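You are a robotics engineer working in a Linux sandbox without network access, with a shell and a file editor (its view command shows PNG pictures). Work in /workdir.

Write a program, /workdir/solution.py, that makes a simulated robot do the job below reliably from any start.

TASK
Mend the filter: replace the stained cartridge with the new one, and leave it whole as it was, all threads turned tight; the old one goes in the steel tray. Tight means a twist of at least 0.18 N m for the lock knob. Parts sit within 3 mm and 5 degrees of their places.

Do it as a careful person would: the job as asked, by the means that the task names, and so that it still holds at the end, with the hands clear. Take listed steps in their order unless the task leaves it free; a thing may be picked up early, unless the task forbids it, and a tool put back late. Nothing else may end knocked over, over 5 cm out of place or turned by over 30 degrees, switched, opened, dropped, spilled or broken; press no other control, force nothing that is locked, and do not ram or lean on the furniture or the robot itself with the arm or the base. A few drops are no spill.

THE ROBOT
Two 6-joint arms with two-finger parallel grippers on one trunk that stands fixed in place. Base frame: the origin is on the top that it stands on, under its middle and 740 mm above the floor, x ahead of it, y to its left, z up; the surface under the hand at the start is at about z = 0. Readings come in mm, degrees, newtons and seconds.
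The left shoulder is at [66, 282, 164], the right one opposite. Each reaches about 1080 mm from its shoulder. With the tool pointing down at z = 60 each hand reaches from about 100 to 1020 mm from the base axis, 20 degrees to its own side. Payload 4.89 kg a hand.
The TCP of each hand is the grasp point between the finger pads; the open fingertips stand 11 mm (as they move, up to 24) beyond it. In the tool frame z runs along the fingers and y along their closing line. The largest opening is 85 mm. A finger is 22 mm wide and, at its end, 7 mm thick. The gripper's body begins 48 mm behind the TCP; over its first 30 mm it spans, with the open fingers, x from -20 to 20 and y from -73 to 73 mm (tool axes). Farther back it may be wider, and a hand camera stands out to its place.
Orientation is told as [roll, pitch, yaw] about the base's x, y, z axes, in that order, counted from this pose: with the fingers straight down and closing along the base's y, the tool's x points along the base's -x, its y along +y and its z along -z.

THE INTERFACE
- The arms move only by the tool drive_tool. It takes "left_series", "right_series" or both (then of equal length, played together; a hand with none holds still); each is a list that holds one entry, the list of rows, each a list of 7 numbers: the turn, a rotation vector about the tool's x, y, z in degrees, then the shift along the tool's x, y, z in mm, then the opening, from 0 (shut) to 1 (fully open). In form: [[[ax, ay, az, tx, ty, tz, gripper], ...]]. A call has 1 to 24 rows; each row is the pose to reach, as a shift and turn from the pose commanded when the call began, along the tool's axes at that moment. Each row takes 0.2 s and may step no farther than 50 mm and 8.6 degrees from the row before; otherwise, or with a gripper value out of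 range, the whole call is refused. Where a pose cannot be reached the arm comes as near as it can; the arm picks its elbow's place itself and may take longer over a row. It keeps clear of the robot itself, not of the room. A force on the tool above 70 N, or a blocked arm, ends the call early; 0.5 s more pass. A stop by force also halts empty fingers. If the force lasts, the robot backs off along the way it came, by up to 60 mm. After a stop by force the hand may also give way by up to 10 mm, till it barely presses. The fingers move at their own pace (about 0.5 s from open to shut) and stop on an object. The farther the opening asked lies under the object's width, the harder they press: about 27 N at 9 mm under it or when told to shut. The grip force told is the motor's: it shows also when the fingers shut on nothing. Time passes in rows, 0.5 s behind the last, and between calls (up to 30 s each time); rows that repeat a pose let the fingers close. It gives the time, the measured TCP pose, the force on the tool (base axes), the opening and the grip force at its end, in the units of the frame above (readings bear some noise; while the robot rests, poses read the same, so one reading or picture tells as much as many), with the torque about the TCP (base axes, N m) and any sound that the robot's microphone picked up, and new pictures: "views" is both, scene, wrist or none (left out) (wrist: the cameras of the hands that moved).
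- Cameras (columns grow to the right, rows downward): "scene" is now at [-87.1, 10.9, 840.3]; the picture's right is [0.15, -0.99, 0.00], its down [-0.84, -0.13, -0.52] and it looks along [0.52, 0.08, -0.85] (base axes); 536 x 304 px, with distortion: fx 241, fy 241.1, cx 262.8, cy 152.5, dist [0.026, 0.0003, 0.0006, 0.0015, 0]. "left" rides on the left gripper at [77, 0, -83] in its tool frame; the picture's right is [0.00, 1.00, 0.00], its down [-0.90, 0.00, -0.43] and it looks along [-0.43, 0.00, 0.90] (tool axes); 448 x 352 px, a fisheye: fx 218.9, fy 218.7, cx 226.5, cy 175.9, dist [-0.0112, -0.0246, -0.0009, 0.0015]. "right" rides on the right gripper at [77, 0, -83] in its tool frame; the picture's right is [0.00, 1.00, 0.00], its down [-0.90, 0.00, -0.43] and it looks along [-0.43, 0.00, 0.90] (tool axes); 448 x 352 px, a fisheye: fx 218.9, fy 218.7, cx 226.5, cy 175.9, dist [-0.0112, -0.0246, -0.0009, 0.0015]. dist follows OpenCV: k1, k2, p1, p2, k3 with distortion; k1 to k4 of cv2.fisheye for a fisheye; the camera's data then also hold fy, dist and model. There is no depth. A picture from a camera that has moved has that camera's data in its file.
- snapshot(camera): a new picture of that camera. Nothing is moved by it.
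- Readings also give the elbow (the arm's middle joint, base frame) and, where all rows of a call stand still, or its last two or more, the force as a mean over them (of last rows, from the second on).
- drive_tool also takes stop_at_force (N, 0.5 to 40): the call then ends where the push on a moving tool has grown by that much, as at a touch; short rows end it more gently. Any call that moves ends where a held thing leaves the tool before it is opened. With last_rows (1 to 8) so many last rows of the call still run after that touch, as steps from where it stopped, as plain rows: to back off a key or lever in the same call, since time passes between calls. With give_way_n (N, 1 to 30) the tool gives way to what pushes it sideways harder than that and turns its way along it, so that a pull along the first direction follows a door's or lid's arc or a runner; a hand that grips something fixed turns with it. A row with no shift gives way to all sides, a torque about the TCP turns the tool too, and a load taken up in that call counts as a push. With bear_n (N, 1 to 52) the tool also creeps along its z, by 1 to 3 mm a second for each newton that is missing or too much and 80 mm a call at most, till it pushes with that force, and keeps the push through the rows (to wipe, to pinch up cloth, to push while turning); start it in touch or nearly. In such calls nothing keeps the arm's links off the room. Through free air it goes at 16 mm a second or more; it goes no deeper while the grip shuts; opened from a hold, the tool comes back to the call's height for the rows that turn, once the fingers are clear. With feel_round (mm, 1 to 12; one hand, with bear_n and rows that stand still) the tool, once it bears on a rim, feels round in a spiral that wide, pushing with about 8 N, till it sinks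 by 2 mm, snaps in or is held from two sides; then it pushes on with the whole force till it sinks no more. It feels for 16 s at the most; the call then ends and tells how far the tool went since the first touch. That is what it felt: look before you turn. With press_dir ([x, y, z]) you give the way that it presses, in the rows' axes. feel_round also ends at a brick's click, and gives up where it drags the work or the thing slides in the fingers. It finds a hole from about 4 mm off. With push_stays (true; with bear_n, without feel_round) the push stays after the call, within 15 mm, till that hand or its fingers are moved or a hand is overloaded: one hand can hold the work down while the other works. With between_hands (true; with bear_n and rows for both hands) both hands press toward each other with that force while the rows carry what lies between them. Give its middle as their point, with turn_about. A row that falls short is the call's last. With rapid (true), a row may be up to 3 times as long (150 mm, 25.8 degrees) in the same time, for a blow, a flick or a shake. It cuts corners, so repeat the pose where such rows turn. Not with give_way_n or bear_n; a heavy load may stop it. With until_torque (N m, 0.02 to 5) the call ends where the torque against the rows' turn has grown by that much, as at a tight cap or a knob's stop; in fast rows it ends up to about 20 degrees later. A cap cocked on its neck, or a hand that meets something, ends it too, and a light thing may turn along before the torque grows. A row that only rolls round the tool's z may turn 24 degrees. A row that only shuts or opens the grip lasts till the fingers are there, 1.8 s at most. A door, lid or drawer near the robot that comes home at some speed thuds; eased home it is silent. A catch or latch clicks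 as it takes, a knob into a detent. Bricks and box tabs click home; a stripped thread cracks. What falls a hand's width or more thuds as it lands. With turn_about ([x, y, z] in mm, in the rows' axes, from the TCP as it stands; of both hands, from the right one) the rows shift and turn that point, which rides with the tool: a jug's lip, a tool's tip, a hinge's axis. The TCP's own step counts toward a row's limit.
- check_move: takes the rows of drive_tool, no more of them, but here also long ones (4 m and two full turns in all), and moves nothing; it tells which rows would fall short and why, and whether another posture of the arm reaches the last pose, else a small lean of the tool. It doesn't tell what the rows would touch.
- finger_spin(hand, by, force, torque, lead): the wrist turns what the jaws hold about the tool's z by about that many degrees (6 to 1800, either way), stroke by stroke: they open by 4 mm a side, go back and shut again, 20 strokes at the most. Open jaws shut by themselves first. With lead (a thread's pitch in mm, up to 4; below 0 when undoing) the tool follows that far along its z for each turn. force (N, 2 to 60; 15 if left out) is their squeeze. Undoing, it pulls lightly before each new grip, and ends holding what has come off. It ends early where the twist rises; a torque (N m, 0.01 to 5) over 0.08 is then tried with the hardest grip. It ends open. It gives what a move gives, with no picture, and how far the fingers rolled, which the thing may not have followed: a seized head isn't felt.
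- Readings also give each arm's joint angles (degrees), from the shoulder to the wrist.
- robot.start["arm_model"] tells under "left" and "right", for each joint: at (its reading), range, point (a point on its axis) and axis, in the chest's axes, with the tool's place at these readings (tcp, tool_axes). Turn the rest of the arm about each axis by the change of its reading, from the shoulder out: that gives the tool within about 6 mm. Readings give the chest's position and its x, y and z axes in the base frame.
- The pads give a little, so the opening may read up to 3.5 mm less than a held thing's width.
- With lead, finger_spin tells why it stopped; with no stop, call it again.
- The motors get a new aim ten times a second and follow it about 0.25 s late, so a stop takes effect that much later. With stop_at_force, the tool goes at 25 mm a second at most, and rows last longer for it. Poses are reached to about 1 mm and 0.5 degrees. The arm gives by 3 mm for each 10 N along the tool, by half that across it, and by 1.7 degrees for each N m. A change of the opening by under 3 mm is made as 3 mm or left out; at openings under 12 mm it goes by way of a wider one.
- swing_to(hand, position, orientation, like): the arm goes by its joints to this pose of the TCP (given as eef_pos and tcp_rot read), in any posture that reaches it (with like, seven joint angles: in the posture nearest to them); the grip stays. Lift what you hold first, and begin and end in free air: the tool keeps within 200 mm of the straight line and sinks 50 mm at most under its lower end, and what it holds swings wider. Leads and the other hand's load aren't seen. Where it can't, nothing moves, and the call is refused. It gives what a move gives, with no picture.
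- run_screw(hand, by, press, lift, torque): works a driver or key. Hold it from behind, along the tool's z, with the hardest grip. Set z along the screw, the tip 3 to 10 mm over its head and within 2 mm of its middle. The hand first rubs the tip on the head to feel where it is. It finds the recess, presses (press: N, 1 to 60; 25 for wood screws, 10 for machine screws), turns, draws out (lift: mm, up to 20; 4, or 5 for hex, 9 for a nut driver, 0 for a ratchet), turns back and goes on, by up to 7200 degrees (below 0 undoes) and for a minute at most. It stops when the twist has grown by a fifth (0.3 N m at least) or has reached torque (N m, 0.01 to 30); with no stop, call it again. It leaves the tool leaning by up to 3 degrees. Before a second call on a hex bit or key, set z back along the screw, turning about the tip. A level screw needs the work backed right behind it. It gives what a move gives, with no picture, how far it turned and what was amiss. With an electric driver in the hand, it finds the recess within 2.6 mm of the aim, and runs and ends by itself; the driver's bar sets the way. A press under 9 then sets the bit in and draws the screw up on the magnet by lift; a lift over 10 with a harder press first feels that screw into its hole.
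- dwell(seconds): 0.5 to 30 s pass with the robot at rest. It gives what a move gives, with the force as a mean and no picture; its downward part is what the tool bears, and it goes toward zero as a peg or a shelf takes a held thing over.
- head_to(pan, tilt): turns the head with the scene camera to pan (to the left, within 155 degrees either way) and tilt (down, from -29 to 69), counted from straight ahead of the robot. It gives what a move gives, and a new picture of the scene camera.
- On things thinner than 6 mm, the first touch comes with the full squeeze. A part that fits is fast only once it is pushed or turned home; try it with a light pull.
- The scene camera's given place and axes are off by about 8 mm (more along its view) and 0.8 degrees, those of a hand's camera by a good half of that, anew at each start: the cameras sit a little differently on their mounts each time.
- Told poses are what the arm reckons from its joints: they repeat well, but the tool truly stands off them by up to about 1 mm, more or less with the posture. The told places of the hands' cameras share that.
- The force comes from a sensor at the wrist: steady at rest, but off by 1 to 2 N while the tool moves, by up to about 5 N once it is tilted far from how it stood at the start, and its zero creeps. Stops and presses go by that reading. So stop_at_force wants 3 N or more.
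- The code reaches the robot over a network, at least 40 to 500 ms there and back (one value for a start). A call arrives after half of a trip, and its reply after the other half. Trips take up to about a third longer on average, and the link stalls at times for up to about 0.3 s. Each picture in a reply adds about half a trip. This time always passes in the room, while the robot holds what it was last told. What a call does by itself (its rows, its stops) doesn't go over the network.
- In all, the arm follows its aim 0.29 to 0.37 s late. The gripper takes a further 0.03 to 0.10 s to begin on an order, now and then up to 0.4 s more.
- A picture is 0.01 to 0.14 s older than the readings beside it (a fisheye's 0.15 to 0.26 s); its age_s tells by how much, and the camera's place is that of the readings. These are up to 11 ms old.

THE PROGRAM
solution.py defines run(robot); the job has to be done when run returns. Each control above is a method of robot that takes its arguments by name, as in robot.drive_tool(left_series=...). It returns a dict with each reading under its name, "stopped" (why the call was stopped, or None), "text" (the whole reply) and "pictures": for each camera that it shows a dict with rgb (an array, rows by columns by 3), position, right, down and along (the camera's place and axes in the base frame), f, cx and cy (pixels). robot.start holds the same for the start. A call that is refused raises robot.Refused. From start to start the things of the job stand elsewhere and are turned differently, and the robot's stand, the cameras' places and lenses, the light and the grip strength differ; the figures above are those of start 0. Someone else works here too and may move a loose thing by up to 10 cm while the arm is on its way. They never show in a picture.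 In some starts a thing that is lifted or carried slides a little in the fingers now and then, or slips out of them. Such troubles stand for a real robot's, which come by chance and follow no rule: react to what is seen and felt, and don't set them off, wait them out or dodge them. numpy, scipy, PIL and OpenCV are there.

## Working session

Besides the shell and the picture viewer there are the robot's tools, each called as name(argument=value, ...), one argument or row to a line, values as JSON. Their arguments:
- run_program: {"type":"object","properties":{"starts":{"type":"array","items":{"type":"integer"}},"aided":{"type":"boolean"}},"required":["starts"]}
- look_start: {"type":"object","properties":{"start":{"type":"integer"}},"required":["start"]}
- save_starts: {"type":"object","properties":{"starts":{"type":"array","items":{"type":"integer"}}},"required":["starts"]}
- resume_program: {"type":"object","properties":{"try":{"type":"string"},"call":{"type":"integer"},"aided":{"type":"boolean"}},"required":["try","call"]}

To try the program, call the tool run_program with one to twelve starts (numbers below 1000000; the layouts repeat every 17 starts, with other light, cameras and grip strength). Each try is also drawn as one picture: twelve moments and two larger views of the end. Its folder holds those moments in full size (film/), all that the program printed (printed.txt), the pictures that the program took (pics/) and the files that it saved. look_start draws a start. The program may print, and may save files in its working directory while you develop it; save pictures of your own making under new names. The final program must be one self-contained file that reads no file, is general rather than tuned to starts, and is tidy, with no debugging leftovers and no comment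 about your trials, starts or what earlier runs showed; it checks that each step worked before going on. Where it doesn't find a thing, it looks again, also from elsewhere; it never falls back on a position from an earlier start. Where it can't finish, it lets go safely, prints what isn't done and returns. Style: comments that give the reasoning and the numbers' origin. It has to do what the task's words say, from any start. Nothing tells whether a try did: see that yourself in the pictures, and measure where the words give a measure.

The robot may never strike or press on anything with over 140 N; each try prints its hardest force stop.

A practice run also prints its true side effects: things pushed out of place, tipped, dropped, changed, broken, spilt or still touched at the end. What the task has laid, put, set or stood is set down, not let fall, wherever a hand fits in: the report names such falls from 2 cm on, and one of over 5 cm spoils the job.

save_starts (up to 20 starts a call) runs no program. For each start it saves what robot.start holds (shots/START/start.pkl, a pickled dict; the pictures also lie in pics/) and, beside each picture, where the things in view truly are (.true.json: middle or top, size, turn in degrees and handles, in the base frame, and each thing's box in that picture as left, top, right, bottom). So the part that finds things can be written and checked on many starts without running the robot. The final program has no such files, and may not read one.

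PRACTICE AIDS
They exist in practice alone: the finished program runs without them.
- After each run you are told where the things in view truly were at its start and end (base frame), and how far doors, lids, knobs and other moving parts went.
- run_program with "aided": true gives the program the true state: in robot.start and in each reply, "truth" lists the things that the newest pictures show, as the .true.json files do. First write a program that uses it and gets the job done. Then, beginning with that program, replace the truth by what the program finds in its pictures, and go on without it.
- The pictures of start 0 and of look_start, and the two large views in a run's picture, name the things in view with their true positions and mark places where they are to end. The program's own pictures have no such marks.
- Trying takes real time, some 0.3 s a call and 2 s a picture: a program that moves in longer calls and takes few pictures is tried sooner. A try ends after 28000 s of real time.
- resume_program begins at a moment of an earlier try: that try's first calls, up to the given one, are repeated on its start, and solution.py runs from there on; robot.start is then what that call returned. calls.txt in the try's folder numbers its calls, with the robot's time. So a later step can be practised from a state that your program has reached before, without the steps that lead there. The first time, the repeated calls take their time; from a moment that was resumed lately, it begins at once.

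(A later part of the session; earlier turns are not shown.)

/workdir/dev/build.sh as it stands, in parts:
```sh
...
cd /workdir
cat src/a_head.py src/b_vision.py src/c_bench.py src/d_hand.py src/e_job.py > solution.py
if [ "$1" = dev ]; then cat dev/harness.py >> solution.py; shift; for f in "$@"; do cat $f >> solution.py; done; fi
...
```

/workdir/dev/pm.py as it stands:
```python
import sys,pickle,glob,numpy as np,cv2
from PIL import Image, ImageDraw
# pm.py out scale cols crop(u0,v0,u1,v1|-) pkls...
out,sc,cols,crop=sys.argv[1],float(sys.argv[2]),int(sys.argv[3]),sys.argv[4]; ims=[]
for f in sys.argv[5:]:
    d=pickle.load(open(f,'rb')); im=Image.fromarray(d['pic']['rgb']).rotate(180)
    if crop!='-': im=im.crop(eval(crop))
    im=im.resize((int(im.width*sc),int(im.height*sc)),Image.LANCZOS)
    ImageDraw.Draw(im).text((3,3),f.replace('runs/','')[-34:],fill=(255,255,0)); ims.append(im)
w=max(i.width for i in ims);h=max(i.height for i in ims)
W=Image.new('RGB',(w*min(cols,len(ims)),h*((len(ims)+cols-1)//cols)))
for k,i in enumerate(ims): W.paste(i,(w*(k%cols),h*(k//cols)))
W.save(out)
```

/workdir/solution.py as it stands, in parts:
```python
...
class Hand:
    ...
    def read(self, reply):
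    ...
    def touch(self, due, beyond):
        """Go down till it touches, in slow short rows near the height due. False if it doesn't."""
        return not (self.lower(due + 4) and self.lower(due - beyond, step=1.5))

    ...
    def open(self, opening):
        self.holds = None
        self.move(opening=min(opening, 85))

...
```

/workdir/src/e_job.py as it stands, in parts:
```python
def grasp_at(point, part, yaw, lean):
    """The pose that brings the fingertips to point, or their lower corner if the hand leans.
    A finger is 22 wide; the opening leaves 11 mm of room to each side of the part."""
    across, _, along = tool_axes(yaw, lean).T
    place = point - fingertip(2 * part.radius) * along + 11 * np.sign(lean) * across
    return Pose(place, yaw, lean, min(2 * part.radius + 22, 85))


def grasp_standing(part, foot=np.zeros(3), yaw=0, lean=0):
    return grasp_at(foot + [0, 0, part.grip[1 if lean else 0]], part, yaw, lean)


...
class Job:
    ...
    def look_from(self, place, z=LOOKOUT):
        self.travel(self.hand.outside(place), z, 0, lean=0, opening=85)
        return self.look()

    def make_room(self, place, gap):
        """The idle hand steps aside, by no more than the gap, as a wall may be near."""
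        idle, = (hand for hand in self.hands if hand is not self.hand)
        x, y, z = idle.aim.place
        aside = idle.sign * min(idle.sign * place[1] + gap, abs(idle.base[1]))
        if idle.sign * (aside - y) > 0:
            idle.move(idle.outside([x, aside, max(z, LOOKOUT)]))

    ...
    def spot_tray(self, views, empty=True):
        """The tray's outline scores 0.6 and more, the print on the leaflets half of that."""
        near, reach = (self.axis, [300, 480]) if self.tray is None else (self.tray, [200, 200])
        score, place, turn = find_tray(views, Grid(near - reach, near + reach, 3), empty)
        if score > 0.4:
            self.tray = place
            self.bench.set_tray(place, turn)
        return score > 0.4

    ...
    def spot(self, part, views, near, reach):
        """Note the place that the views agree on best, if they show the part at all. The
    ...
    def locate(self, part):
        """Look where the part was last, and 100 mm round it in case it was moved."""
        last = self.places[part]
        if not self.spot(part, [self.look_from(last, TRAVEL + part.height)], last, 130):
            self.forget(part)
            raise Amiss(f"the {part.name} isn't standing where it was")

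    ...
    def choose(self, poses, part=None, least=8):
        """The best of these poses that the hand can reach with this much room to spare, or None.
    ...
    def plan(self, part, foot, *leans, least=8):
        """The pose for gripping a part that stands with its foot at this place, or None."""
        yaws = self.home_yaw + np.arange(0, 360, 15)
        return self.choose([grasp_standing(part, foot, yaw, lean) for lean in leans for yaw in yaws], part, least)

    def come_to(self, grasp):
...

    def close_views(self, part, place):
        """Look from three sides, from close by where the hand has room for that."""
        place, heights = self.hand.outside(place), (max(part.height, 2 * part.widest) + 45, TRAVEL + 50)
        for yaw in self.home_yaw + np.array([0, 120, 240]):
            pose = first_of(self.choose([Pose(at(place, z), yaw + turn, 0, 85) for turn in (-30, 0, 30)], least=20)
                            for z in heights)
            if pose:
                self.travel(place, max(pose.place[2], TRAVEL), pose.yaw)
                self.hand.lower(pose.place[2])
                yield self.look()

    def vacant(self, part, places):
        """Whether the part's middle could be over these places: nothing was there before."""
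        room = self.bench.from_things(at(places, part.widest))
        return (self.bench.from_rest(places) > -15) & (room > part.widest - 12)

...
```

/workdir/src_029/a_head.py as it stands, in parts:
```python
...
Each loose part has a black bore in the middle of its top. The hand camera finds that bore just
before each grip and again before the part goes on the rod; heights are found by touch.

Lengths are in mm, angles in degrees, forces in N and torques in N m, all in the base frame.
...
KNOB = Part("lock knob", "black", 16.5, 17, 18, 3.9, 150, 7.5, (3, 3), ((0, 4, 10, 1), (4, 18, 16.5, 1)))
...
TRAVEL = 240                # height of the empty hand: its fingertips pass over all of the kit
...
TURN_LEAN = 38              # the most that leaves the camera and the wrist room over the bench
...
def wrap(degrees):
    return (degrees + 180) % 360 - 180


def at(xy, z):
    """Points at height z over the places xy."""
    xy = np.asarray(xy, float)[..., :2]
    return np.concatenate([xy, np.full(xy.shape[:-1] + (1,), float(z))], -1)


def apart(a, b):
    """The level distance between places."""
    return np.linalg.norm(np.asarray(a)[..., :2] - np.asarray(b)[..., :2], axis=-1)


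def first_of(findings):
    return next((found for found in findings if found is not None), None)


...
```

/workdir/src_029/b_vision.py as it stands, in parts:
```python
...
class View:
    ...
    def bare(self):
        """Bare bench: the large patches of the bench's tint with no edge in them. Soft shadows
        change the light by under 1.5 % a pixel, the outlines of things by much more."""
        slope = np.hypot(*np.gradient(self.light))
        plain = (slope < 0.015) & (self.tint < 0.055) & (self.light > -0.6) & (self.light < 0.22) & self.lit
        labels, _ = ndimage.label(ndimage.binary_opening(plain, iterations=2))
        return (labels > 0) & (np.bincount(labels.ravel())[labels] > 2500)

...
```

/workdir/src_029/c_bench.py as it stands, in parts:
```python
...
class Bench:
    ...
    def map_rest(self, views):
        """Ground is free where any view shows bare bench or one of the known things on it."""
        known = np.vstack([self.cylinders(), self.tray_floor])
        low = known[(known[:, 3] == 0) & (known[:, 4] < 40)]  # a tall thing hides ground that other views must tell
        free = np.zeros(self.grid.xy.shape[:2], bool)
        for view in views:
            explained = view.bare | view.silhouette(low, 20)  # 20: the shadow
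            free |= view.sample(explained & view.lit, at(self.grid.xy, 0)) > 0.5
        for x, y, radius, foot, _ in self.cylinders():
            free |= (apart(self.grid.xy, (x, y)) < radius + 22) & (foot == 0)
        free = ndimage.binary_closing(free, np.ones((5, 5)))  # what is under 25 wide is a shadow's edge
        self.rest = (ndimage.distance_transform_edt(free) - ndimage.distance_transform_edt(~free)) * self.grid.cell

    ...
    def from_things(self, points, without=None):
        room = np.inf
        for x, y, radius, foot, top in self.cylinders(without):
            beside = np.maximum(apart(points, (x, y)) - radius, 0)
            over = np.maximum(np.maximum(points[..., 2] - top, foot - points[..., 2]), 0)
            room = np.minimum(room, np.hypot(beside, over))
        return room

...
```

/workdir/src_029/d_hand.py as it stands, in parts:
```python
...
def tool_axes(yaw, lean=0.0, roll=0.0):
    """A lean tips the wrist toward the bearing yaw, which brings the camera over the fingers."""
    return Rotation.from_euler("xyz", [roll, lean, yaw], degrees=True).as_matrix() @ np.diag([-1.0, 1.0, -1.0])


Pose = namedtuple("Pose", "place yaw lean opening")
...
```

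run_program(
  starts=[15,9,4,6,7,8,10,14,16,0],
  aided=true,
)

```text
start 15: the program ran to its end; ended at 847 s after 375 calls; force stops 0; side effects: none; picture: runs/029_start15/film.png
truly, at the start (base frame, mm): new cartridge middle [351.0, -66.0, 38.0], turned -72.0 degrees; filter housing middle [355.0, 70.0, 87.0], turned -90.0 degrees; lock knob middle [355.0, 70.0, 159.0], turned -90.0 degrees; stained cartridge middle [355.0, 70.0, 70.0], turned -90.0 degrees; filter scrap top [318.0, 220.0, 4.0], turned -80.0 degrees; leaflet middle [566.0, 171.0, 133.0], turned -88.0 degrees; enamel dish middle [415.0, -305.0, 25.0], turned -90.0 degrees; cup peg middle [385.0, 600.0, 48.0], turned 90.0 degrees; cucumber piece middle [306.0, -305.0, 21.0], turned -90.0 degrees
truly, at the end (base frame, mm): new cartridge middle [355.0, 70.0, 70.0], turned -130.0 degrees; filter housing middle [355.0, 70.0, 87.0], turned -90.0 degrees; lock knob middle [355.0, 70.0, 159.0], turned -132.0 degrees; stained cartridge middle [315.0, 220.0, 42.0], turned -94.0 degrees; filter scrap top [318.0, 220.0, 4.0], turned -80.0 degrees; leaflet middle [566.0, 171.0, 133.0], turned -88.0 degrees; steel tray middle [318.0, 220.0, 14.0], turned -80.0 degrees; cucumber piece middle [306.0, -305.0, 21.0], turned -90.0 degrees; press frame middle [395.0, -520.0, 62.0], turned -90.0 degrees; enamel dish middle [415.0, -305.0, 25.0], turned -90.0 degrees; cucumber piece middle [244.0, -305.0, 21.0], turned -90.0 degrees
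  DROP sealing c remove/take_off 0
Trying again: the sealing collar slipped out of the fingers.
Trying again: the sealing collar slipped out of the fingers.
  found sealing c [244.  89.   9.] None TRUE [245.0, 89.0, 9.0] tilt 0
  DROP new cartr install/pick/lift 9
Trying again: the new cartridge slipped out of the fingers.
  found new cartr [340. -43.  38.] None TRUE [340.0, -43.0, 38.0] tilt 0
Done: the filter is whole and tight, with the new cartridge in it and the old one in the tray.

start 9: the program ran to its end; ended at 966 s after 467 calls; force stops 0; side effects: none; picture: runs/029_start9/film.png
truly, at the start (base frame, mm): new cartridge middle [440.0, -77.0, 38.0], turned -98.0 degrees; filter housing middle [355.0, 70.0, 87.0], turned -90.0 degrees; lock knob middle [355.0, 70.0, 159.0], turned -90.0 degrees; stained cartridge middle [355.0, 70.0, 70.0], turned -90.0 degrees; filter scrap top [213.0, 180.0, 4.0], turned -116.0 degrees; leaflet middle [591.0, 184.0, 133.0], turned -87.0 degrees; enamel dish middle [415.0, -305.0, 25.0], turned -90.0 degrees; cucumber piece middle [306.0, -305.0, 21.0], turned -90.0 degrees
truly, at the end (base frame, mm): new cartridge middle [355.0, 70.0, 70.0], turned -45.0 degrees; filter housing middle [355.0, 70.0, 87.0], turned -91.0 degrees; lock knob middle [355.0, 70.0, 159.0], turned -135.0 degrees; stained cartridge middle [210.0, 181.0, 42.0], turned -94.0 degrees; filter scrap top [213.0, 180.0, 4.0], turned -116.0 degrees; steel tray middle [213.0, 180.0, 14.0], turned -116.0 degrees; leaflet middle [591.0, 184.0, 133.0], turned -87.0 degrees; leaflet middle [614.0, -520.0, 133.0], turned -90.0 degrees; enamel dish middle [415.0, -305.0, 25.0], turned -90.0 degrees; press frame middle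 [395.0, -520.0, 62.0], turned -90.0 degrees; cucumber piece middle [306.0, -305.0, 21.0], turned -90.0 degrees; cucumber piece middle [244.0, -305.0, 21.0], turned -90.0 degrees
  DROP housing ark/set_down/put/lower 2
Trying again: the housing slipped out of the fingers.
  found housing [353. 310.  63.] None TRUE [354.0, 310.0, 63.0] tilt 0
  DROP sealing c rk/set_down/put/travel 6
Trying again: the sealing collar slipped out of the fingers.
  found sealing c [344. -38.   9.] None TRUE [344.0, -38.0, 9.0] tilt 0
Trying again: the new cartridge isn't standing where it was.
  found new cartr [438.  -3.  38.] None TRUE [438.0, -3.0, 38.0] tilt 0
  DROP new cartr stall/slide_down/lower 2
Trying again: the new cartridge slipped out of the fingers.
Trying again: the lock knob slid in the fingers.
Done: the filter is whole and tight, with the new cartridge in it and the old one in the tray.

start 4: the program ran to its end; ended at 911 s after 416 calls; force stops 0; side effects: none; picture: runs/029_start4/film.png
truly, at the start (base frame, mm): new cartridge middle [383.0, -87.0, 38.0], turned 68.0 degrees; filter housing middle [355.0, 70.0, 87.0], turned -90.0 degrees; lock knob middle [355.0, 70.0, 159.0], turned -90.0 degrees; stained cartridge middle [355.0, 70.0, 70.0], turned -90.0 degrees; filter scrap top [283.0, 219.0, 4.0], turned -94.0 degrees; cup peg middle [385.0, 600.0, 48.0], turned 90.0 degrees; cup peg middle [320.0, 600.0, 48.0], turned 90.0 degrees; leaflet middle [606.0, 92.0, 133.0], turned -88.0 degrees
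truly, at the end (base frame, mm): new cartridge middle [355.0, 70.0, 70.0], turned 52.0 degrees; filter housing middle [275.0, -235.0, 56.0], turned 50.0 degrees; sealing collar middle [355.0, 70.0, 116.0], turned -87.0 degrees; lock knob middle [250.0, -40.0, 9.0], turned -112.0 degrees; stained cartridge middle [282.0, 223.0, 42.0], turned -90.0 degrees; cucumber piece middle [307.0, -307.0, 21.0], turned -91.0 degrees; cucumber piece middle [243.0, -307.0, 21.0], turned -89.0 degrees; bamboo board middle [275.0, -305.0, 5.0], turned -90.0 degrees; enamel dish middle [415.0, -305.0, 25.0], turned -90.0 degrees; yoke bar middle [260.0, -520.0, 8.0], turned -90.0 degrees; press frame middle [395.0, -520.0, 62.0], turned -90.0 degrees; leaflet middle [614.0, -520.0, 133.0], turned -90.0 degrees
  DROP sealing c ark/set_down/put/lower 7
Trying again: the sealing collar slipped out of the fingers.
  found sealing c [419. 200.   9.] None TRUE [419.0, 200.0, 9.0] tilt 0
  DROP new cartr install/pick/lift 0
Trying again: the new cartridge slipped out of the fingers.
  found new cartr [383. -87.  38.] None TRUE [383.0, -87.0, 38.0] tilt 0
  DROP housing l/hold_over_rod/travel 9
Trying again: the housing slipped out of the fingers.
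Stopped: the fallen housing is nowhere that the hand can get at it. Not done: put on the housing; screw the lock knob tight.

start 6: the program ran to its end; ended at 874 s after 295 calls; force stops 0; side effects: filter old was dropped, not set down; picture: runs/029_start6/film.png
truly, at the start (base frame, mm): new cartridge middle [427.0, -35.0, 38.0], turned 107.0 degrees; filter housing middle [355.0, 70.0, 87.0], turned -90.0 degrees; lock knob middle [355.0, 70.0, 159.0], turned -90.0 degrees; stained cartridge middle [355.0, 70.0, 70.0], turned -90.0 degrees; filter scrap top [278.0, 292.0, 4.0], turned -83.0 degrees; leaflet middle [603.0, 120.0, 133.0], turned -89.0 degrees
truly, at the end (base frame, mm): new cartridge middle [254.0, -55.0, 38.0], turned -148.0 degrees; filter housing middle [385.0, -115.0, 63.0], turned -90.0 degrees; sealing collar middle [215.0, 130.0, 9.0], turned -90.0 degrees; lock knob middle [262.0, -193.0, 9.0], turned 4.0 degrees; stained cartridge middle [294.0, 209.0, 42.0], turned 126.0 degrees; leaflet middle [614.0, -520.0, 133.0], turned -90.0 degrees; enamel dish middle [415.0, -305.0, 25.0], turned -90.0 degrees; cucumber piece middle [306.0, -305.0, 21.0], turned -90.0 degrees; cucumber piece middle [244.0, -305.0, 21.0], turned -90.0 degrees; bamboo board middle [275.0, -305.0, 5.0], turned -90.0 degrees; press frame middle [395.0, -520.0, 62.0], turned -90.0 degrees
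  DROP lock knob rk/set_down/put/travel 2
Trying again: the lock knob slipped out of the fingers.
  found lock knob [ 262. -192.    9.] None TRUE [262.0, -193.0, 9.0] tilt 0
  DROP stained c rd/set_down/put/travel 1
Trying again: the stained cartridge slipped out of the fingers.
Stopped: the fallen stained cartridge is nowhere that the hand can get at it. Not done: put the stained cartridge in the steel tray; put in the new cartridge; press on the sealing collar; put on the housing; screw the lock knob tight.

start 7: the program ran to its end; ended at 943 s after 425 calls; force stops 0; side effects: none; picture: runs/029_start7/film.png
truly, at the start (base frame, mm): new cartridge middle [299.0, 299.0, 38.0], turned -179.0 degrees; filter housing middle [305.0, 470.0, 87.0], turned -90.0 degrees; sealing collar middle [305.0, 470.0, 116.0], turned -90.0 degrees; lock knob middle [305.0, 470.0, 159.0], turned -90.0 degrees; stained cartridge middle [305.0, 470.0, 70.0], turned -90.0 degrees; filter scrap top [250.0, 659.0, 4.0], turned -92.0 degrees; chopstick cup middle [180.0, 1070.0, 40.0], turned -90.0 degrees; cup peg middle [270.0, 1075.0, 48.0], turned 90.0 degrees; cup peg middle [335.0, 1075.0, 48.0], turned 90.0 degrees; cup peg middle [270.0, 1000.0, 48.0], turned 90.0 degrees; enamel dish middle [365.0, 95.0, 25.0], turned -90.0 degrees; cup divider middle [150.0, 985.0, 47.0], turned -90.0 degrees; scourer dish middle [80.0, 1075.0, 14.0], turned 90.0 degrees; leaflet middle [564.0, -120.0, 133.0], turned -90.0 degrees; cup peg middle [335.0, 1000.0, 48.0], turned 90.0 degrees; cucumber piece middle [256.0, 95.0, 21.0], turned -90.0 degrees
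truly, at the end (base frame, mm): new cartridge middle [299.0, 299.0, 38.0], turned -179.0 degrees; filter housing middle [305.0, 470.0, 87.0], turned -90.0 degrees; lock knob middle [124.0, 572.0, 16.0], turned 126.0 degrees; stained cartridge middle [305.0, 470.0, 70.0], turned -90.0 degrees; filter scrap top [250.0, 659.0, 4.0], turned -92.0 degrees; leaflet middle [564.0, -120.0, 133.0], turned -90.0 degrees; enamel dish middle [365.0, 95.0, 25.0], turned -90.0 degrees; cucumber piece middle [256.0, 95.0, 21.0], turned -90.0 degrees; press frame middle [345.0, -120.0, 62.0], turned -90.0 degrees; cucumber piece middle [194.0, 95.0, 21.0], turned -90.0 degrees; bamboo board middle [225.0, 95.0, 5.0], turned -90.0 degrees; leaflet middle [512.0, 425.0, 133.0], turned -88.0 degrees; yoke bar middle [210.0, -120.0, 8.0], turned -90.0 degrees
  DROP lock knob rk/set_down/put/travel 17
Trying again: the lock knob slipped out of the fingers.
  found lock knob [276. 761.  16.] [-0.6  0.8  0. ] TRUE [276.0, 761.0, 16.0] tilt 90
Trying again: the lock knob slipped out of the fingers.
  found lock knob [123. 573.  16.] [0.8 0.6 0. ] TRUE [124.0, 572.0, 16.0] tilt 90
  found lock knob [123. 572.  16.] [0.8 0.6 0. ] TRUE [124.0, 572.0, 16.0] tilt 90
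  found lock knob [123. 572.  16.] [0.8 0.6 0. ] TRUE [124.0, 572.0, 16.0] tilt 90
  found lock knob [123. 573.  16.] [0.8 0.6 0. ] TRUE [124.0, 572.0, 16.0] tilt 90
  found lock knob [123. 572.  16.] [0.8 0.5 0. ] TRUE [124.0, 572.0, 16.0] tilt 90
Stopped: the fallen lock knob is nowhere that the hand can get at it. Not done: take off the lock knob; take off the housing; check the camera on the housing; take off the sealing collar; put the stained cartridge in the steel tray; put in the new cartridge; press on the sealing collar; put on the housing; screw the lock knob tight.

start 8: the program ran to its end; ended at 981 s after 482 calls; force stops 0; side effects: none; picture: runs/029_start8/film.png
truly, at the start (base frame, mm): new cartridge middle [409.0, -83.0, 38.0], turned -59.0 degrees; filter housing middle [355.0, 70.0, 87.0], turned -90.0 degrees; lock knob middle [355.0, 70.0, 159.0], turned -90.0 degrees; stained cartridge middle [355.0, 70.0, 70.0], turned -90.0 degrees; filter scrap top [349.0, 300.0, 4.0], turned -120.0 degrees; leaflet middle [570.0, 103.0, 133.0], turned -92.0 degrees; steel tray middle [349.0, 300.0, 14.0], turned -120.0 degrees; cup peg middle [385.0, 600.0, 48.0], turned 90.0 degrees; enamel dish middle [415.0, -305.0, 25.0], turned -90.0 degrees; cup peg middle [320.0, 600.0, 48.0], turned 90.0 degrees
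truly, at the end (base frame, mm): 
  DROP housing ark/set_down/put/lower 7
Trying again: the housing slipped out of the fingers.
  found housing [205. 154.  63.] None TRUE [205.0, 154.0, 63.0] tilt 0
  DROP stained c rd/set_down/put/travel 0
Trying again: the stained cartridge slipped out of the fingers.
  DROP new cartr install/pick/lift 7
Trying again: the new cartridge slipped out of the fingers.
  found new cartr [ 418. -198.   27.] [0.8 0.6 0. ] TRUE [418.0, -196.0, 27.0] tilt 90
  found new cartr [ 205. -146.   27.] [1.  0.3 0. ] TRUE [205.0, -146.0, 27.0] tilt 90
  found new cartr [ 201. -155.   27.] [1.  0.3 0. ] TRUE [201.0, -155.0, 27.0] tilt 90
  found new cartr [ 209. -144.   38.] None TRUE [208.0, -144.0, 38.0] tilt 180
Done: the filter is whole and tight, with the new cartridge in it and the old one in the tray.

start 10: the program ran to its end; ended at 559 s after 199 calls; force stops 0; side effects: filter old on the floor; filter old was dropped, not set down; picture: runs/029_start10/film.png
truly, at the start (base frame, mm): new cartridge middle [240.0, 7.0, 38.0], turned 75.0 degrees; filter housing middle [355.0, 70.0, 87.0], turned -90.0 degrees; lock knob middle [355.0, 70.0, 159.0], turned -90.0 degrees; stained cartridge middle [355.0, 70.0, 70.0], turned -90.0 degrees; filter scrap top [283.0, 245.0, 4.0], turned -73.0 degrees; leaflet middle [568.0, 3.0, 133.0], turned -84.0 degrees
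truly, at the end (base frame, mm): new cartridge middle [240.0, 7.0, 38.0], turned 75.0 degrees; filter housing middle [205.0, -145.0, 63.0], turned -92.0 degrees; sealing collar middle [394.0, -125.0, 9.0], turned -90.0 degrees; lock knob middle [310.0, -91.0, 9.0], turned -105.0 degrees; filter scrap top [283.0, 247.0, 4.0], turned -74.0 degrees; leaflet middle [614.0, -520.0, 133.0], turned -90.0 degrees; enamel dish middle [415.0, -305.0, 25.0], turned -90.0 degrees; cucumber piece middle [306.0, -305.0, 21.0], turned -90.0 degrees; cucumber piece middle [244.0, -305.0, 21.0], turned -90.0 degrees; bamboo board middle [275.0, -305.0, 5.0], turned -90.0 degrees; leaflet middle [568.0, 3.0, 133.0], turned -84.0 degrees; press frame middle [395.0, -520.0, 62.0], turned -90.0 degrees
  DROP stained c rd/set_down/put/travel 6
Trying again: the stained cartridge slipped out of the fingers.
Stopped: the fallen stained cartridge is nowhere that the hand can get at it. Not done: put the stained cartridge in the steel tray; put in the new cartridge; press on the sealing collar; put on the housing; screw the lock knob tight.

start 14: the program ran to its end; ended at 1012 s after 460 calls; force stops 0; side effects: none; picture: runs/029_start14/film.png
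truly, at the start (base frame, mm): new cartridge middle [325.0, -196.0, 38.0], turned -90.0 degrees; filter housing middle [355.0, 70.0, 87.0], turned -90.0 degrees; lock knob middle [355.0, 70.0, 159.0], turned -90.0 degrees; stained cartridge middle [355.0, 70.0, 70.0], turned -90.0 degrees; filter scrap top [217.0, 167.0, 4.0], turned -94.0 degrees; leaflet middle [571.0, 19.0, 133.0], turned -91.0 degrees; enamel dish middle [415.0, -305.0, 25.0], turned -90.0 degrees
truly, at the end (base frame, mm): new cartridge middle [355.0, 70.0, 70.0], turned 91.0 degrees; filter housing middle [355.0, 70.0, 87.0], turned -90.0 degrees; lock knob middle [355.0, 70.0, 159.0], turned -131.0 degrees; stained cartridge middle [219.0, 163.0, 42.0], turned -90.0 degrees; filter scrap top [217.0, 167.0, 4.0], turned -94.0 degrees; leaflet middle [571.0, 19.0, 133.0], turned -91.0 degrees; steel tray middle [217.0, 167.0, 14.0], turned -94.0 degrees; leaflet middle [614.0, -520.0, 133.0], turned -90.0 degrees; enamel dish middle [415.0, -305.0, 25.0], turned -90.0 degrees; press frame middle [395.0, -520.0, 62.0], turned -90.0 degrees; cucumber piece middle [306.0, -305.0, 21.0], turned -90.0 degrees; cucumber piece middle [244.0, -305.0, 21.0], turned -90.0 degrees
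  DROP lock knob ark/set_down/put/lower 1
Trying again: the lock knob slipped out of the fingers.
  found lock knob [263. -47.   9.] None TRUE [264.0, -48.0, 9.0] tilt 0
  DROP sealing c ark/set_down/put/lower 5
Trying again: the sealing collar slipped out of the fingers.
  found sealing c [375. -92.   9.] None TRUE [375.0, -92.0, 9.0] tilt 0
  DROP new cartr l/hold_over_rod/travel 10
Trying again: the new cartridge slipped out of the fingers.
  found new cartr [ 332. -208.   27.] [0. 1. 0.] TRUE [334.0, -207.0, 27.0] tilt 90
  found new cartr [ 205. -151.   27.] [1.  0.2 0. ] TRUE [206.0, -151.0, 27.0] tilt 90
  found new cartr [ 212. -142.   38.] None TRUE [212.0, -143.0, 38.0] tilt 0
Done: the filter is whole and tight, with the new cartridge in it and the old one in the tray.

start 16: the program ran to its end; ended at 653 s after 352 calls; force stops 0; side effects: none; picture: runs/029_start16/film.png
truly, at the start (base frame, mm): new cartridge middle [363.0, -61.0, 38.0], turned -48.0 degrees; filter housing middle [355.0, 70.0, 87.0], turned -90.0 degrees; lock knob middle [355.0, 70.0, 159.0], turned -90.0 degrees; stained cartridge middle [355.0, 70.0, 70.0], turned -90.0 degrees; filter scrap top [223.0, 186.0, 4.0], turned -87.0 degrees; leaflet middle [598.0, 94.0, 133.0], turned -87.0 degrees; enamel dish middle [415.0, -305.0, 25.0], turned -90.0 degrees
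truly, at the end (base frame, mm): new cartridge middle [356.0, 70.0, 70.0], turned -43.0 degrees; filter housing middle [355.0, 70.0, 87.0], turned -86.0 degrees; lock knob middle [355.0, 70.0, 159.0], turned -135.0 degrees; stained cartridge middle [218.0, 190.0, 42.0], turned -90.0 degrees; filter scrap top [223.0, 186.0, 4.0], turned -87.0 degrees; leaflet middle [598.0, 94.0, 133.0], turned -87.0 degrees; steel tray middle [223.0, 186.0, 14.0], turned -87.0 degrees; leaflet middle [614.0, -520.0, 133.0], turned -90.0 degrees; enamel dish middle [415.0, -305.0, 25.0], turned -90.0 degrees; press frame middle [395.0, -520.0, 62.0], turned -90.0 degrees; cucumber piece middle [306.0, -305.0, 21.0], turned -90.0 degrees; cucumber piece middle [244.0, -305.0, 21.0], turned -90.0 degrees
  DROP housing remove/take_off 3
Trying again: the housing slipped out of the fingers.
  DROP new cartr install/pick/lift 4
Trying again: the new cartridge slipped out of the fingers.
  found new cartr [364. -61.  38.] None TRUE [364.0, -61.0, 38.0] tilt 0
Done: the filter is whole and tight, with the new cartridge in it and the old one in the tray.

start 0: the program ran to its end; ended at 849 s after 439 calls; force stops 0; side effects: filter old was dropped, not set down; picture: runs/029_start0/film.png
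truly, at the start (base frame, mm): new cartridge middle [388.0, -69.0, 38.0], turned 160.0 degrees; filter housing middle [355.0, 70.0, 87.0], turned -90.0 degrees; lock knob middle [355.0, 70.0, 159.0], turned -90.0 degrees; stained cartridge middle [355.0, 70.0, 70.0], turned -90.0 degrees; filter scrap top [415.0, 242.0, 4.0], turned -86.0 degrees; leaflet middle [600.0, 51.0, 133.0], turned -89.0 degrees; steel tray middle [415.0, 242.0, 14.0], turned -86.0 degrees; enamel dish middle [415.0, -305.0, 25.0], turned -90.0 degrees
truly, at the end (base frame, mm): new cartridge middle [443.0, 1.0, 38.0], turned -144.0 degrees; filter housing middle [205.0, 155.0, 63.0], turned -90.0 degrees; sealing collar middle [305.0, -145.0, 9.0], turned -90.0 degrees; lock knob middle [264.0, -50.0, 9.0], turned -105.0 degrees; stained cartridge middle [418.0, 241.0, 42.0], turned -92.0 degrees; filter scrap top [415.0, 242.0, 4.0], turned -86.0 degrees; leaflet middle [600.0, 51.0, 133.0], turned -89.0 degrees; leaflet middle [614.0, -520.0, 133.0], turned -90.0 degrees; steel tray middle [415.0, 242.0, 14.0], turned -86.0 degrees; enamel dish middle [415.0, -305.0, 25.0], turned -90.0 degrees; press frame middle [395.0, -520.0, 62.0], turned -90.0 degrees; cucumber piece middle [306.0, -305.0, 21.0], turned -90.0 degrees
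  DROP stained c ard/set_down/put/lower 3
Trying again: the stained cartridge slipped out of the fingers.
  found stained c [419. 241.  38.] None TRUE [418.0, 241.0, 42.0] tilt 0
Trying again: the new cartridge slipped out of the fingers.
  found new cartr [ 392. -105.   27.] [-0.  1.  0.] TRUE [391.0, -105.0, 27.0] tilt 90
Trying again: the new cartridge slipped out of the fingers.
  found new cartr [444.   2.  38.] None TRUE [443.0, 1.0, 38.0] tilt 180
Trying again: the new cartridge isn't standing where it was.
  found new cartr [444.   1.  38.] None TRUE [443.0, 1.0, 38.0] tilt 180
Trying again: the new cartridge isn't standing where it was.
  found new cartr [443.   1.  38.] None TRUE [443.0, 1.0, 38.0] tilt 180
Trying again: the new cartridge isn't standing where it was.
  found new cartr [443.   1.  38.] None TRUE [443.0, 1.0, 38.0] tilt 180
Trying again: the new cartridge isn't standing where it was.
  found new cartr [444.   1.  38.] None TRUE [443.0, 1.0, 38.0] tilt 180
Trying again: the new cartridge isn't standing where it was.
  found new cartr [443.   1.  38.] None TRUE [443.0, 1.0, 38.0] tilt 180
Trying again: the new cartridge isn't standing where it was.
Stopped: it keeps going amiss. Not done: put in the new cartridge; press on the sealing collar; put on the housing; screw the lock knob tight.
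```

```bash
cd /workdir && ls runs/029_start0/*locate*.pkl | tail -3; ls runs/029_start9/*locate*.pkl; python dev/pm.py /tmp/a.png 1.3 3 - $(ls runs/029_start0/*locate*.pkl | tail -1) $(ls runs/029_start0/*close_views*.pkl | tail -2)
```

```text
runs/029_start0/60_install-pick-locate.pkl
runs/029_start0/65_install-pick-locate.pkl
runs/029_start0/77_install-pick-locate.pkl
runs/029_start9/29_install-pick-locate.pkl
runs/029_start9/31_install-pick-locate.pkl
runs/029_start9/44_install-pick-locate.pkl
runs/029_start9/47_install-pick-locate.pkl
runs/029_start9/51_install-pick-locate.pkl
runs/029_start9/55_install-pick-locate.pkl
runs/029_start9/59_install-pick-locate.pkl
runs/029_start9/64_install-pick-locate.pkl
```

View /tmp/a.png

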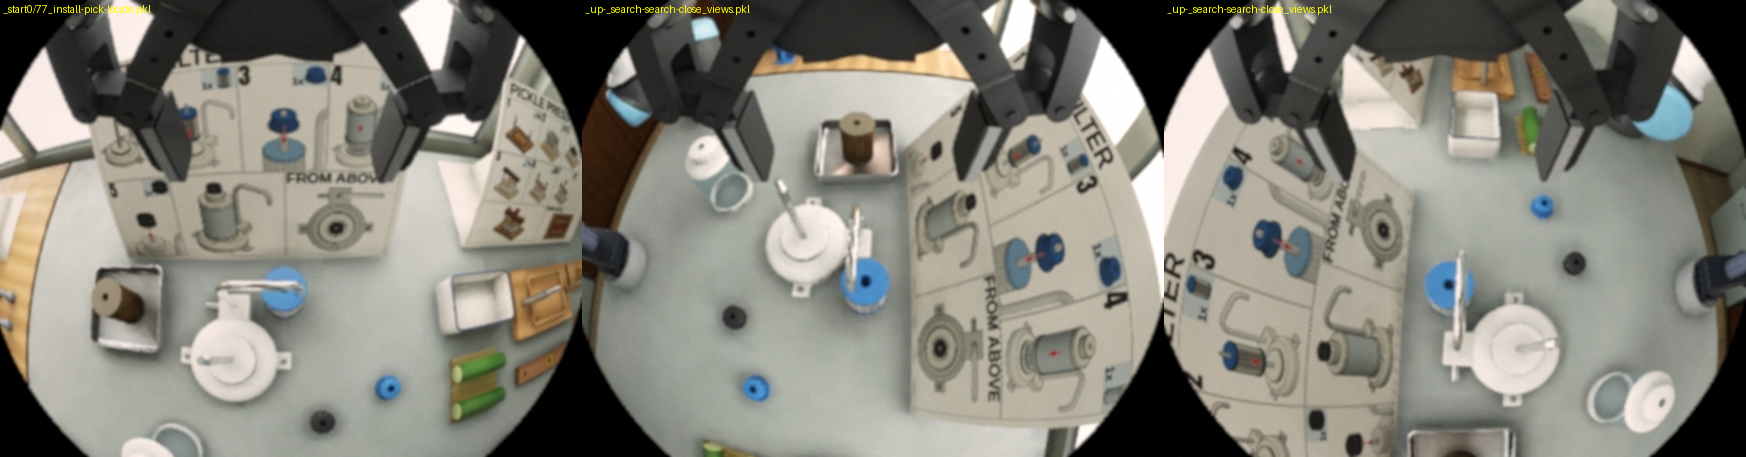

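```bash
cd /workdir && python - <<'E'
def rep(a,b):
    global s
    assert s.count(a)==1,(a,s.count(a)); s=s.replace(a,b)
p='src/e_job.py'; s=open(p).read()
# close_views belongs with looking about
i=s.index('    def close_views(self'); k=s.index('    def vacant(')
cv=s[i:k]; s=s[:i]+s[k:]
rep('    def make_room(self',cv+'    def make_room(self')
rep('''        """Look where the part was last, and 100 mm round it in case it was moved."""
        last = self.places[part]
        if not self.spot(part, [self.look_from(last, TRAVEL + part.height)], last, 130):
''','''        """Look where the part was last, and 100 mm round it in case it was moved. The spout
        may hide its bore from one side."""
        last = self.places[part]
        if not (self.spot(part, [self.look_from(last, TRAVEL + part.height)], last, 130)
                or self.spot(part, list(self.close_views(part, last)), last, 130)):
''')
rep('''        """The tray's outline scores 0.6 and more, the print on the leaflets half of that."""''',
    '''        """A score of 0.4 asks for each of the four walls to show over nearly half its length."""''')
open(p,'w').write(s)
p='src/a_head.py'; s=open(p).read()
rep('''before each grip and again before the part goes on the rod; heights are found by touch.
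''','''before each grip and again before the part goes on the rod; heights are found by touch. Each step
checks its outcome. If a part has been moved or has slipped, it is searched for, stood up if it
fell over, and the step is done again.
''')
open(p,'w').write(s)
E
dev/build.sh; awk 'length>115 {print FILENAME":"FNR": "length}' solution.py; grep -n -i "trial\|start [0-9]\|earlier\|debug\|truth\|open(" solution.py; sed -n '/# Parts that have fallen/,/# Parts on the rod/p' solution.py
```

```text
1414 solution.py
solution.py:489: 116
solution.py:519: 117
solution.py:907: 118
solution.py:1011: 118
solution.py:1107: 118
681:    def open(self, opening):
957:            hand.open(grasp.opening)
985:            hand.open(pose.opening)
1095:            hand.open(grasp.opening)
1199:        hand.open(46)
1214:        hand.open(46)
1345:        hand.open(grasp_standing(part).opening)
1365:        hand.open(hand.width + 22)
    # Parts that have fallen

    def vacant(self, part, places):
        """Whether the part's middle could be over these places: nothing was there before."""
        room = self.bench.from_things(at(places, part.widest))
        return (self.bench.from_rest(places) > -15) & (room > part.widest - 12)

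    def lying_in(self, views, part, places):
        """The ways in which the part may lie at these places, each as its middle and the
        direction of its top. A likeness of 0.5 allows for half of it being hidden."""
        if part in (HOUSING, KNOB):  # the tray's steel gleams as white and as black as they are
            places = places[apart(places, self.tray) > TRAY_HALF + 10]
        for view in views:
            view.known = view.silhouette(self.bench.cylinders(), 5)
        for _ in range(3):
            score, middle, top = find_lying(views, part, places) if len(places) else (0, None, None)
            if score < 0.5:
                return
            ends = middle + np.array([[-0.4], [0.4]]) * part.height * top
            if self.vacant(part, middle) and self.bench.from_things(ends).min() > 8:
                yield middle, top
            places = places[apart(places, middle) > part.widest + 20]

    def leads(self, part, view):
        """The places where this view may show the part, and whether it seems to lie there."""
        yield from [(place, False) for _, place in find_upright(view, part, view.eye[:2], 260)
                    if self.vacant(part, place)][:1]
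        cells = self.bench.grid.xy[::2, ::2]
        covered = view.sample(view.lit & ~view.bare, at(cells, part.widest)) > 0.5
        cells = cells[covered & self.vacant(part, cells) & (apart(cells, view.eye) < 260)]
        yield from ((middle[:2], True) for middle, _ in self.lying_in([view], part, cells))

    def search(self, part, near):
        """Look for a part near a place, then all round, and make sure of each lead from other
        sides. Gives each find as the part's middle and, if it lies, the direction of its top."""
        for station in [near] + [self.axis + offset for offset in self.LOOKOUTS]:
            view = self.look_from(station, TRAVEL + part.height if station is near else LOOKOUT)
            for lead, lies in self.leads(part, view):
                views = list(self.close_views(part, lead))
                bores = [find_bore(close, part, lead, 20, self.floor(lead)) for close in views]
                bores = [bore for bore in bores if bore is not None]
                if 2 * len(bores) > len(views):
                    yield at(np.median(bores, axis=0), part.height / 2), None
                elif lies and views:
                    round_lead = Grid(lead - 10, lead + 11, 5).xy.reshape(-1, 2)
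                    yield from islice(self.lying_in(views + [view], part, round_lead), 1)

    def on_its_head(self, part):
        """The knob and the collar show a bore at either end. With a fingertip to each side of
        the narrow end, the hand comes down farther if that end is up."""
        grasp = part in (KNOB, COLLAR) and self.plan(part, self.places[part], 0, least=2)
        if not grasp:
            return False
        start, end, radius, _ = min(part.shape, key=lambda stretch: stretch[2])
        gap = 2 * radius + 4
        level = self.places[part][2] + part.height + fingertip(gap)
        self.travel(grasp.place, TRAVEL, grasp.yaw, lean=0, opening=gap)
        self.hand.touch(level, beyond=end - start)
        narrow_end_up = self.hand.place[2] < level - (end - start) / 2
        self.hand.to_height(TRAVEL)
        return narrow_end_up == (start == 0)

    def grip_fallen(self, part, grasp):
        """Its width depends on how it rests, so anything between its least and its most will do."""
        hand = self.hand
        if self.come_to(grasp):
            hand.move(grasp.place, step=5, stop_at_force=4.5)
            if hand.grip(part, max(part.widest, part.height / 2)):
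                return self.lift(part, grasp)
            hand.open(grasp.opening)
            hand.move(stand_off(grasp))
        raise Amiss(f"the fallen {part.name} isn't between the fingers")

    def shift_fallen(self, part, grasp, height, lean, twist=0):
        """Take a fallen part to free bench and let go with this lean, the fingertips about this
        high. A leaning hand that is turned from this one by twist is to have room there too."""
        self.grip_fallen(part, grasp)
        opening = min(max(2 * part.widest, self.hand.width) + 16, 85)
        places = self.free_places(part._replace(widest=max(part.widest, part.height / 2)), enough=130)
        for least, place in product((14, 8, 3), places):
            point = at(place, height + 4)
            pose = first_of(self.choose([grasp_at(point, part, yaw, lean)._replace(opening=opening)], least=least / 2)
                            for yaw in self.home_yaw + np.arange(0, 360, 15)
                            if self.choose([grasp_at(point, part, yaw + twist, lean or TURN_LEAN)], least=least))
            if pose and self.put(pose, slack=16):
                return self.travel(place, TRAVEL, pose.yaw, lean=0)
        self.put(grasp, slack=16)
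        raise Trouble(f"there is no room to stand the {part.name} up")

    def turn_over(self, part, middle, top, least):
        """Grip a part with the hand leaning one way and let go with it leaning the other way: one
        that lies comes to stand, one on its head (top is None) comes to lie. The part settles by
        itself through the last 14 degrees. False if the hand has no room for that."""
        if top is None:
            along, holds = part.widest, [(middle, bearing) for bearing in range(0, 360, 15)]
        else:
            along = part.grip[1] + 10  # the fingers' upper corner then comes to where they grip a standing part
            ends = (top, -top) if part in (OLD, NEW) else (top,)  # a cartridge's ends are alike
            holds = [(middle + (along - part.height / 2) * end, bearing_of(end)) for end in ends]
        grasp = self.choose([grasp_at(under(hold), part, bearing + flip, lean) for hold, bearing in holds
                             for flip, lean in ((0, TURN_LEAN), (180, -TURN_LEAN))], least=least)
        if grasp:
            self.shift_fallen(part, grasp, max(along - 14, 3), -grasp.lean)
        return bool(grasp)

    def move_out(self, part, middle, top):
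        """Take a fallen part to free bench as it lies, by its sides or, if it has rolled against
        something, by its ends. The fingers square it up from as much as 30 degrees. False if
        the hand has no room for that."""
        bearing = 0 if top is None else bearing_of(top)
        sides, ends = part._replace(radius=part.widest + 4), part._replace(radius=part.height / 2)
        leans = (0,) if part is HOUSING else (0, TURN_LEAN, -TURN_LEAN)  # the palm would meet the housing
        poses = [grasp_at(under(middle), sides, bearing + turn, lean)
                 for turn in (-30, 0, 30, 150, 180, 210) for lean in leans]
        if part in (OLD, NEW):
            poses += [grasp_at(under(middle), ends, bearing + turn, 0) for turn in (-90, 90)]
        grasp = self.choose(poses) or self.choose(poses, least=1)
        if grasp:
            self.shift_fallen(part, grasp, under(middle)[2], grasp.lean, 90 * round((bearing - grasp.yaw) / 90))
        return bool(grasp)

    def unhook(self):
        """A housing that falls a little off centre hangs askew on the rod's tip, its top some 12 mm
        over that. Grip its neck square to the way it leans, so that it can swing, and park it."""
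        hand, floor = self.hand, ROD_TIP + 12 - HOUSING.height
        for _, neck in find_upright(self.look_from(self.axis, 300), HOUSING, self.axis, 45, floor)[:1]:
            turn = wrap(2 * (bearing_of(neck - self.axis) - self.home_yaw)) / 2
            self.travel(neck, TRAVEL, self.home_yaw + turn, opening=72)
            hand.lower(floor + depth(HOUSING))
            if hand.grip(HOUSING, 25) and hand.to_height(CARRY + depth(HOUSING), stop_at_force=20):
                del self.on_rod[HOUSING]
                return self.park(HOUSING)
        raise Amiss("the housing hangs on the rod")

    def stand_up(self, part, near):
        """Look anew after each move. Once the part is on the freest bench, less room must do."""
        for least in [8] + 11 * [2]:
            for middle, top in self.search(part, near):
                if top is None:
                    self.note(part, middle)
                    if not self.on_its_head(part):
                        return
                    self.forget(part)
                if self.turn_over(part, middle, top, least) or self.move_out(part, middle, top):
                    break
                if part is OLD and self.in_tray(middle):  # out of the fingers' reach, but where it belongs
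                    return
            else:
                raise Trouble(f"the fallen {part.name} is nowhere that the hand can get at it")
            near = self.hand.place
        raise Trouble(f"the {part.name} can't be stood up")

    # Parts on the rod
```

```bash
cd /workdir && awk 'length>112 {print FNR": "$0}' solution.py
```

```text
332:         fit = least_squares(lambda c: (apart(edges, (c[:2] + sweep)[:, None]) - c[2] * (1 - shrink)).min(axis=0),
489:         low = known[(known[:, 3] == 0) & (known[:, 4] < 40)]  # a tall thing hides ground that other views must tell
497:         self.rest = (ndimage.distance_transform_edt(free) - ndimage.distance_transform_edt(~free)) * self.grid.cell
519:         room = np.minimum(room, self.grid.xy[-1, 0, 0] + 100 - points[..., 0])  # the window isn't far behind the map
583:         line = np.vstack([np.linspace(last, middle, 3), np.linspace(middle, middle + 127 * self.sign * square, 4)])
614:         return [[*Rotation.from_matrix(self.aim_axes.T @ tool_axes(pose.yaw, pose.lean)).as_rotvec(degrees=True),
775:             pose = first_of(self.choose([Pose(at(place, z), yaw + turn, 0, 85) for turn in (-30, 0, 30)], least=20)
907:                 options.append((min(room, 25) - abs(pose.lean) - abs(wrap(pose.yaw - self.home_yaw)) / 30, pose, way))
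916:         return self.choose([grasp_standing(part, foot, yaw, lean) for lean in leans for yaw in yaws], part, least)
1011:         usable = (room > 15) & (reach > 270) & (apart(grid.xy, (0, 0)) > 250)  # clear of the arm's base and the trunk
1107:             pose = first_of(self.choose([grasp_at(point, part, yaw, lean)._replace(opening=opening)], least=least / 2)
1109:                             if self.choose([grasp_at(point, part, yaw + twist, lean or TURN_LEAN)], least=least))
```

```bash
cd /workdir && python - <<'E'
def rep(a,b):
    global s
    assert s.count(a)==1,(a,s.count(a)); s=s.replace(a,b)
p='src/b_vision.py'; s=open(p).read()
rep('''        fit = least_squares(lambda c: (apart(edges, (c[:2] + sweep)[:, None]) - c[2] * (1 - shrink)).min(axis=0),
                            [*centre, KNOB.radius], loss="cauchy", f_scale=0.5)
''','''        fit = least_squares(lambda c: (apart(edges, (c[:2] + sweep)[:, None]) - c[2] * (1 - shrink)).min(0),
                            [*centre, KNOB.radius], loss="cauchy", f_scale=0.5)
''')
rep('''        return (labels > 0) & (np.bincount''','''        return (labels > 0) & (np.bincount''')
open(p,'w').write(s)
p='src/c_bench.py'; s=open(p).read()
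rep('''        """Ground is free where any view shows bare bench or one of the known things on it."""''',
'''        """Ground is free where any view shows bare bench or one of the low known things on it;
        a tall one hides ground that other views must tell. rest is the distance from all other ground."""''')
rep("  # a tall thing hides ground that other views must tell","")
rep('''        self.rest = (ndimage.distance_transform_edt(free) - ndimage.distance_transform_edt(~free)) * self.grid.cell
''','''        cells = ndimage.distance_transform_edt(free) - ndimage.distance_transform_edt(~free)
        self.rest = cells * self.grid.cell
''')
rep('''        room = np.minimum(room, self.grid.xy[-1, 0, 0] + 100 - points[..., 0])  # the window isn't far behind the map
        return np.minimum(room, self.from_things(points, without))''','''        window = self.grid.xy[-1, 0, 0] + 100     # it isn't far behind the map
        return np.minimum(np.minimum(room, window - points[..., 0]), self.from_things(points, without))''')
open(p,'w').write(s)
p='src/d_hand.py'; s=open(p).read()
rep('''        line = np.vstack([np.linspace(last, middle, 3), np.linspace(middle, middle + 127 * self.sign * square, 4)])
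''','''        first = middle + 127 * self.sign * square
        line = np.vstack([np.linspace(last, middle, 3), np.linspace(middle, first, 4)])
''')
rep('''        return [[*Rotation.from_matrix(self.aim_axes.T @ tool_axes(pose.yaw, pose.lean)).as_rotvec(degrees=True),
                 *(pose.place - self.aim.place) @ self.aim_axes, min(1, pose.opening / 85)] for pose in poses]
''','''        turns = Rotation.from_matrix([self.aim_axes.T @ tool_axes(pose.yaw, pose.lean) for pose in poses])
        return [[*turn, *(pose.place - self.aim.place) @ self.aim_axes, min(1, pose.opening / 85)]
                for turn, pose in zip(turns.as_rotvec(degrees=True), poses)]
''')
open(p,'w').write(s)
p='src/e_job.py'; s=open(p).read()
rep('''            pose = first_of(self.choose([Pose(at(place, z), yaw + turn, 0, 85) for turn in (-30, 0, 30)], least=20)
                            for z in heights)
''','''            levels = ([Pose(at(place, z), yaw + turn, 0, 85) for turn in (-30, 0, 30)] for z in heights)
            pose = first_of(self.choose(poses, least=20) for poses in levels)
''')
rep('''                options.append((min(room, 25) - abs(pose.lean) - abs(wrap(pose.yaw - self.home_yaw)) / 30, pose, way))
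''','''                merit = min(room, 25) - abs(pose.lean) - abs(wrap(pose.yaw - self.home_yaw)) / 30
                options.append((merit, pose, way))
''')
rep('''        yaws = self.home_yaw + np.arange(0, 360, 15)
        return self.choose([grasp_standing(part, foot, yaw, lean) for lean in leans for yaw in yaws], part, least)
''','''        poses = [grasp_standing(part, foot, self.home_yaw + turn, lean)
                 for lean in leans for turn in range(0, 360, 15)]
        return self.choose(poses, part, least)
''')
rep('''        usable = (room > 15) & (reach > 270) & (apart(grid.xy, (0, 0)) > 250)  # clear of the arm's base and the trunk
''','''        usable = (room > 15) & (reach > 270) & (apart(grid.xy, (0, 0)) > 250)  # off the arm's base and the trunk
''')
rep('''            pose = first_of(self.choose([grasp_at(point, part, yaw, lean)._replace(opening=opening)], least=least / 2)
                            for yaw in self.home_yaw + np.arange(0, 360, 15)
                            if self.choose([grasp_at(point, part, yaw + twist, lean or TURN_LEAN)], least=least))
''','''            poses = (grasp_at(point, part, yaw, lean)._replace(opening=opening)
                     for yaw in self.home_yaw + np.arange(0, 360, 15)
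                     if self.choose([grasp_at(point, part, yaw + twist, lean or TURN_LEAN)], least=least))
            pose = first_of(self.choose([pose], least=least / 2) for pose in poses)
''')
open(p,'w').write(s)
E
dev/build.sh dev
```

```text
1511 solution.py
```

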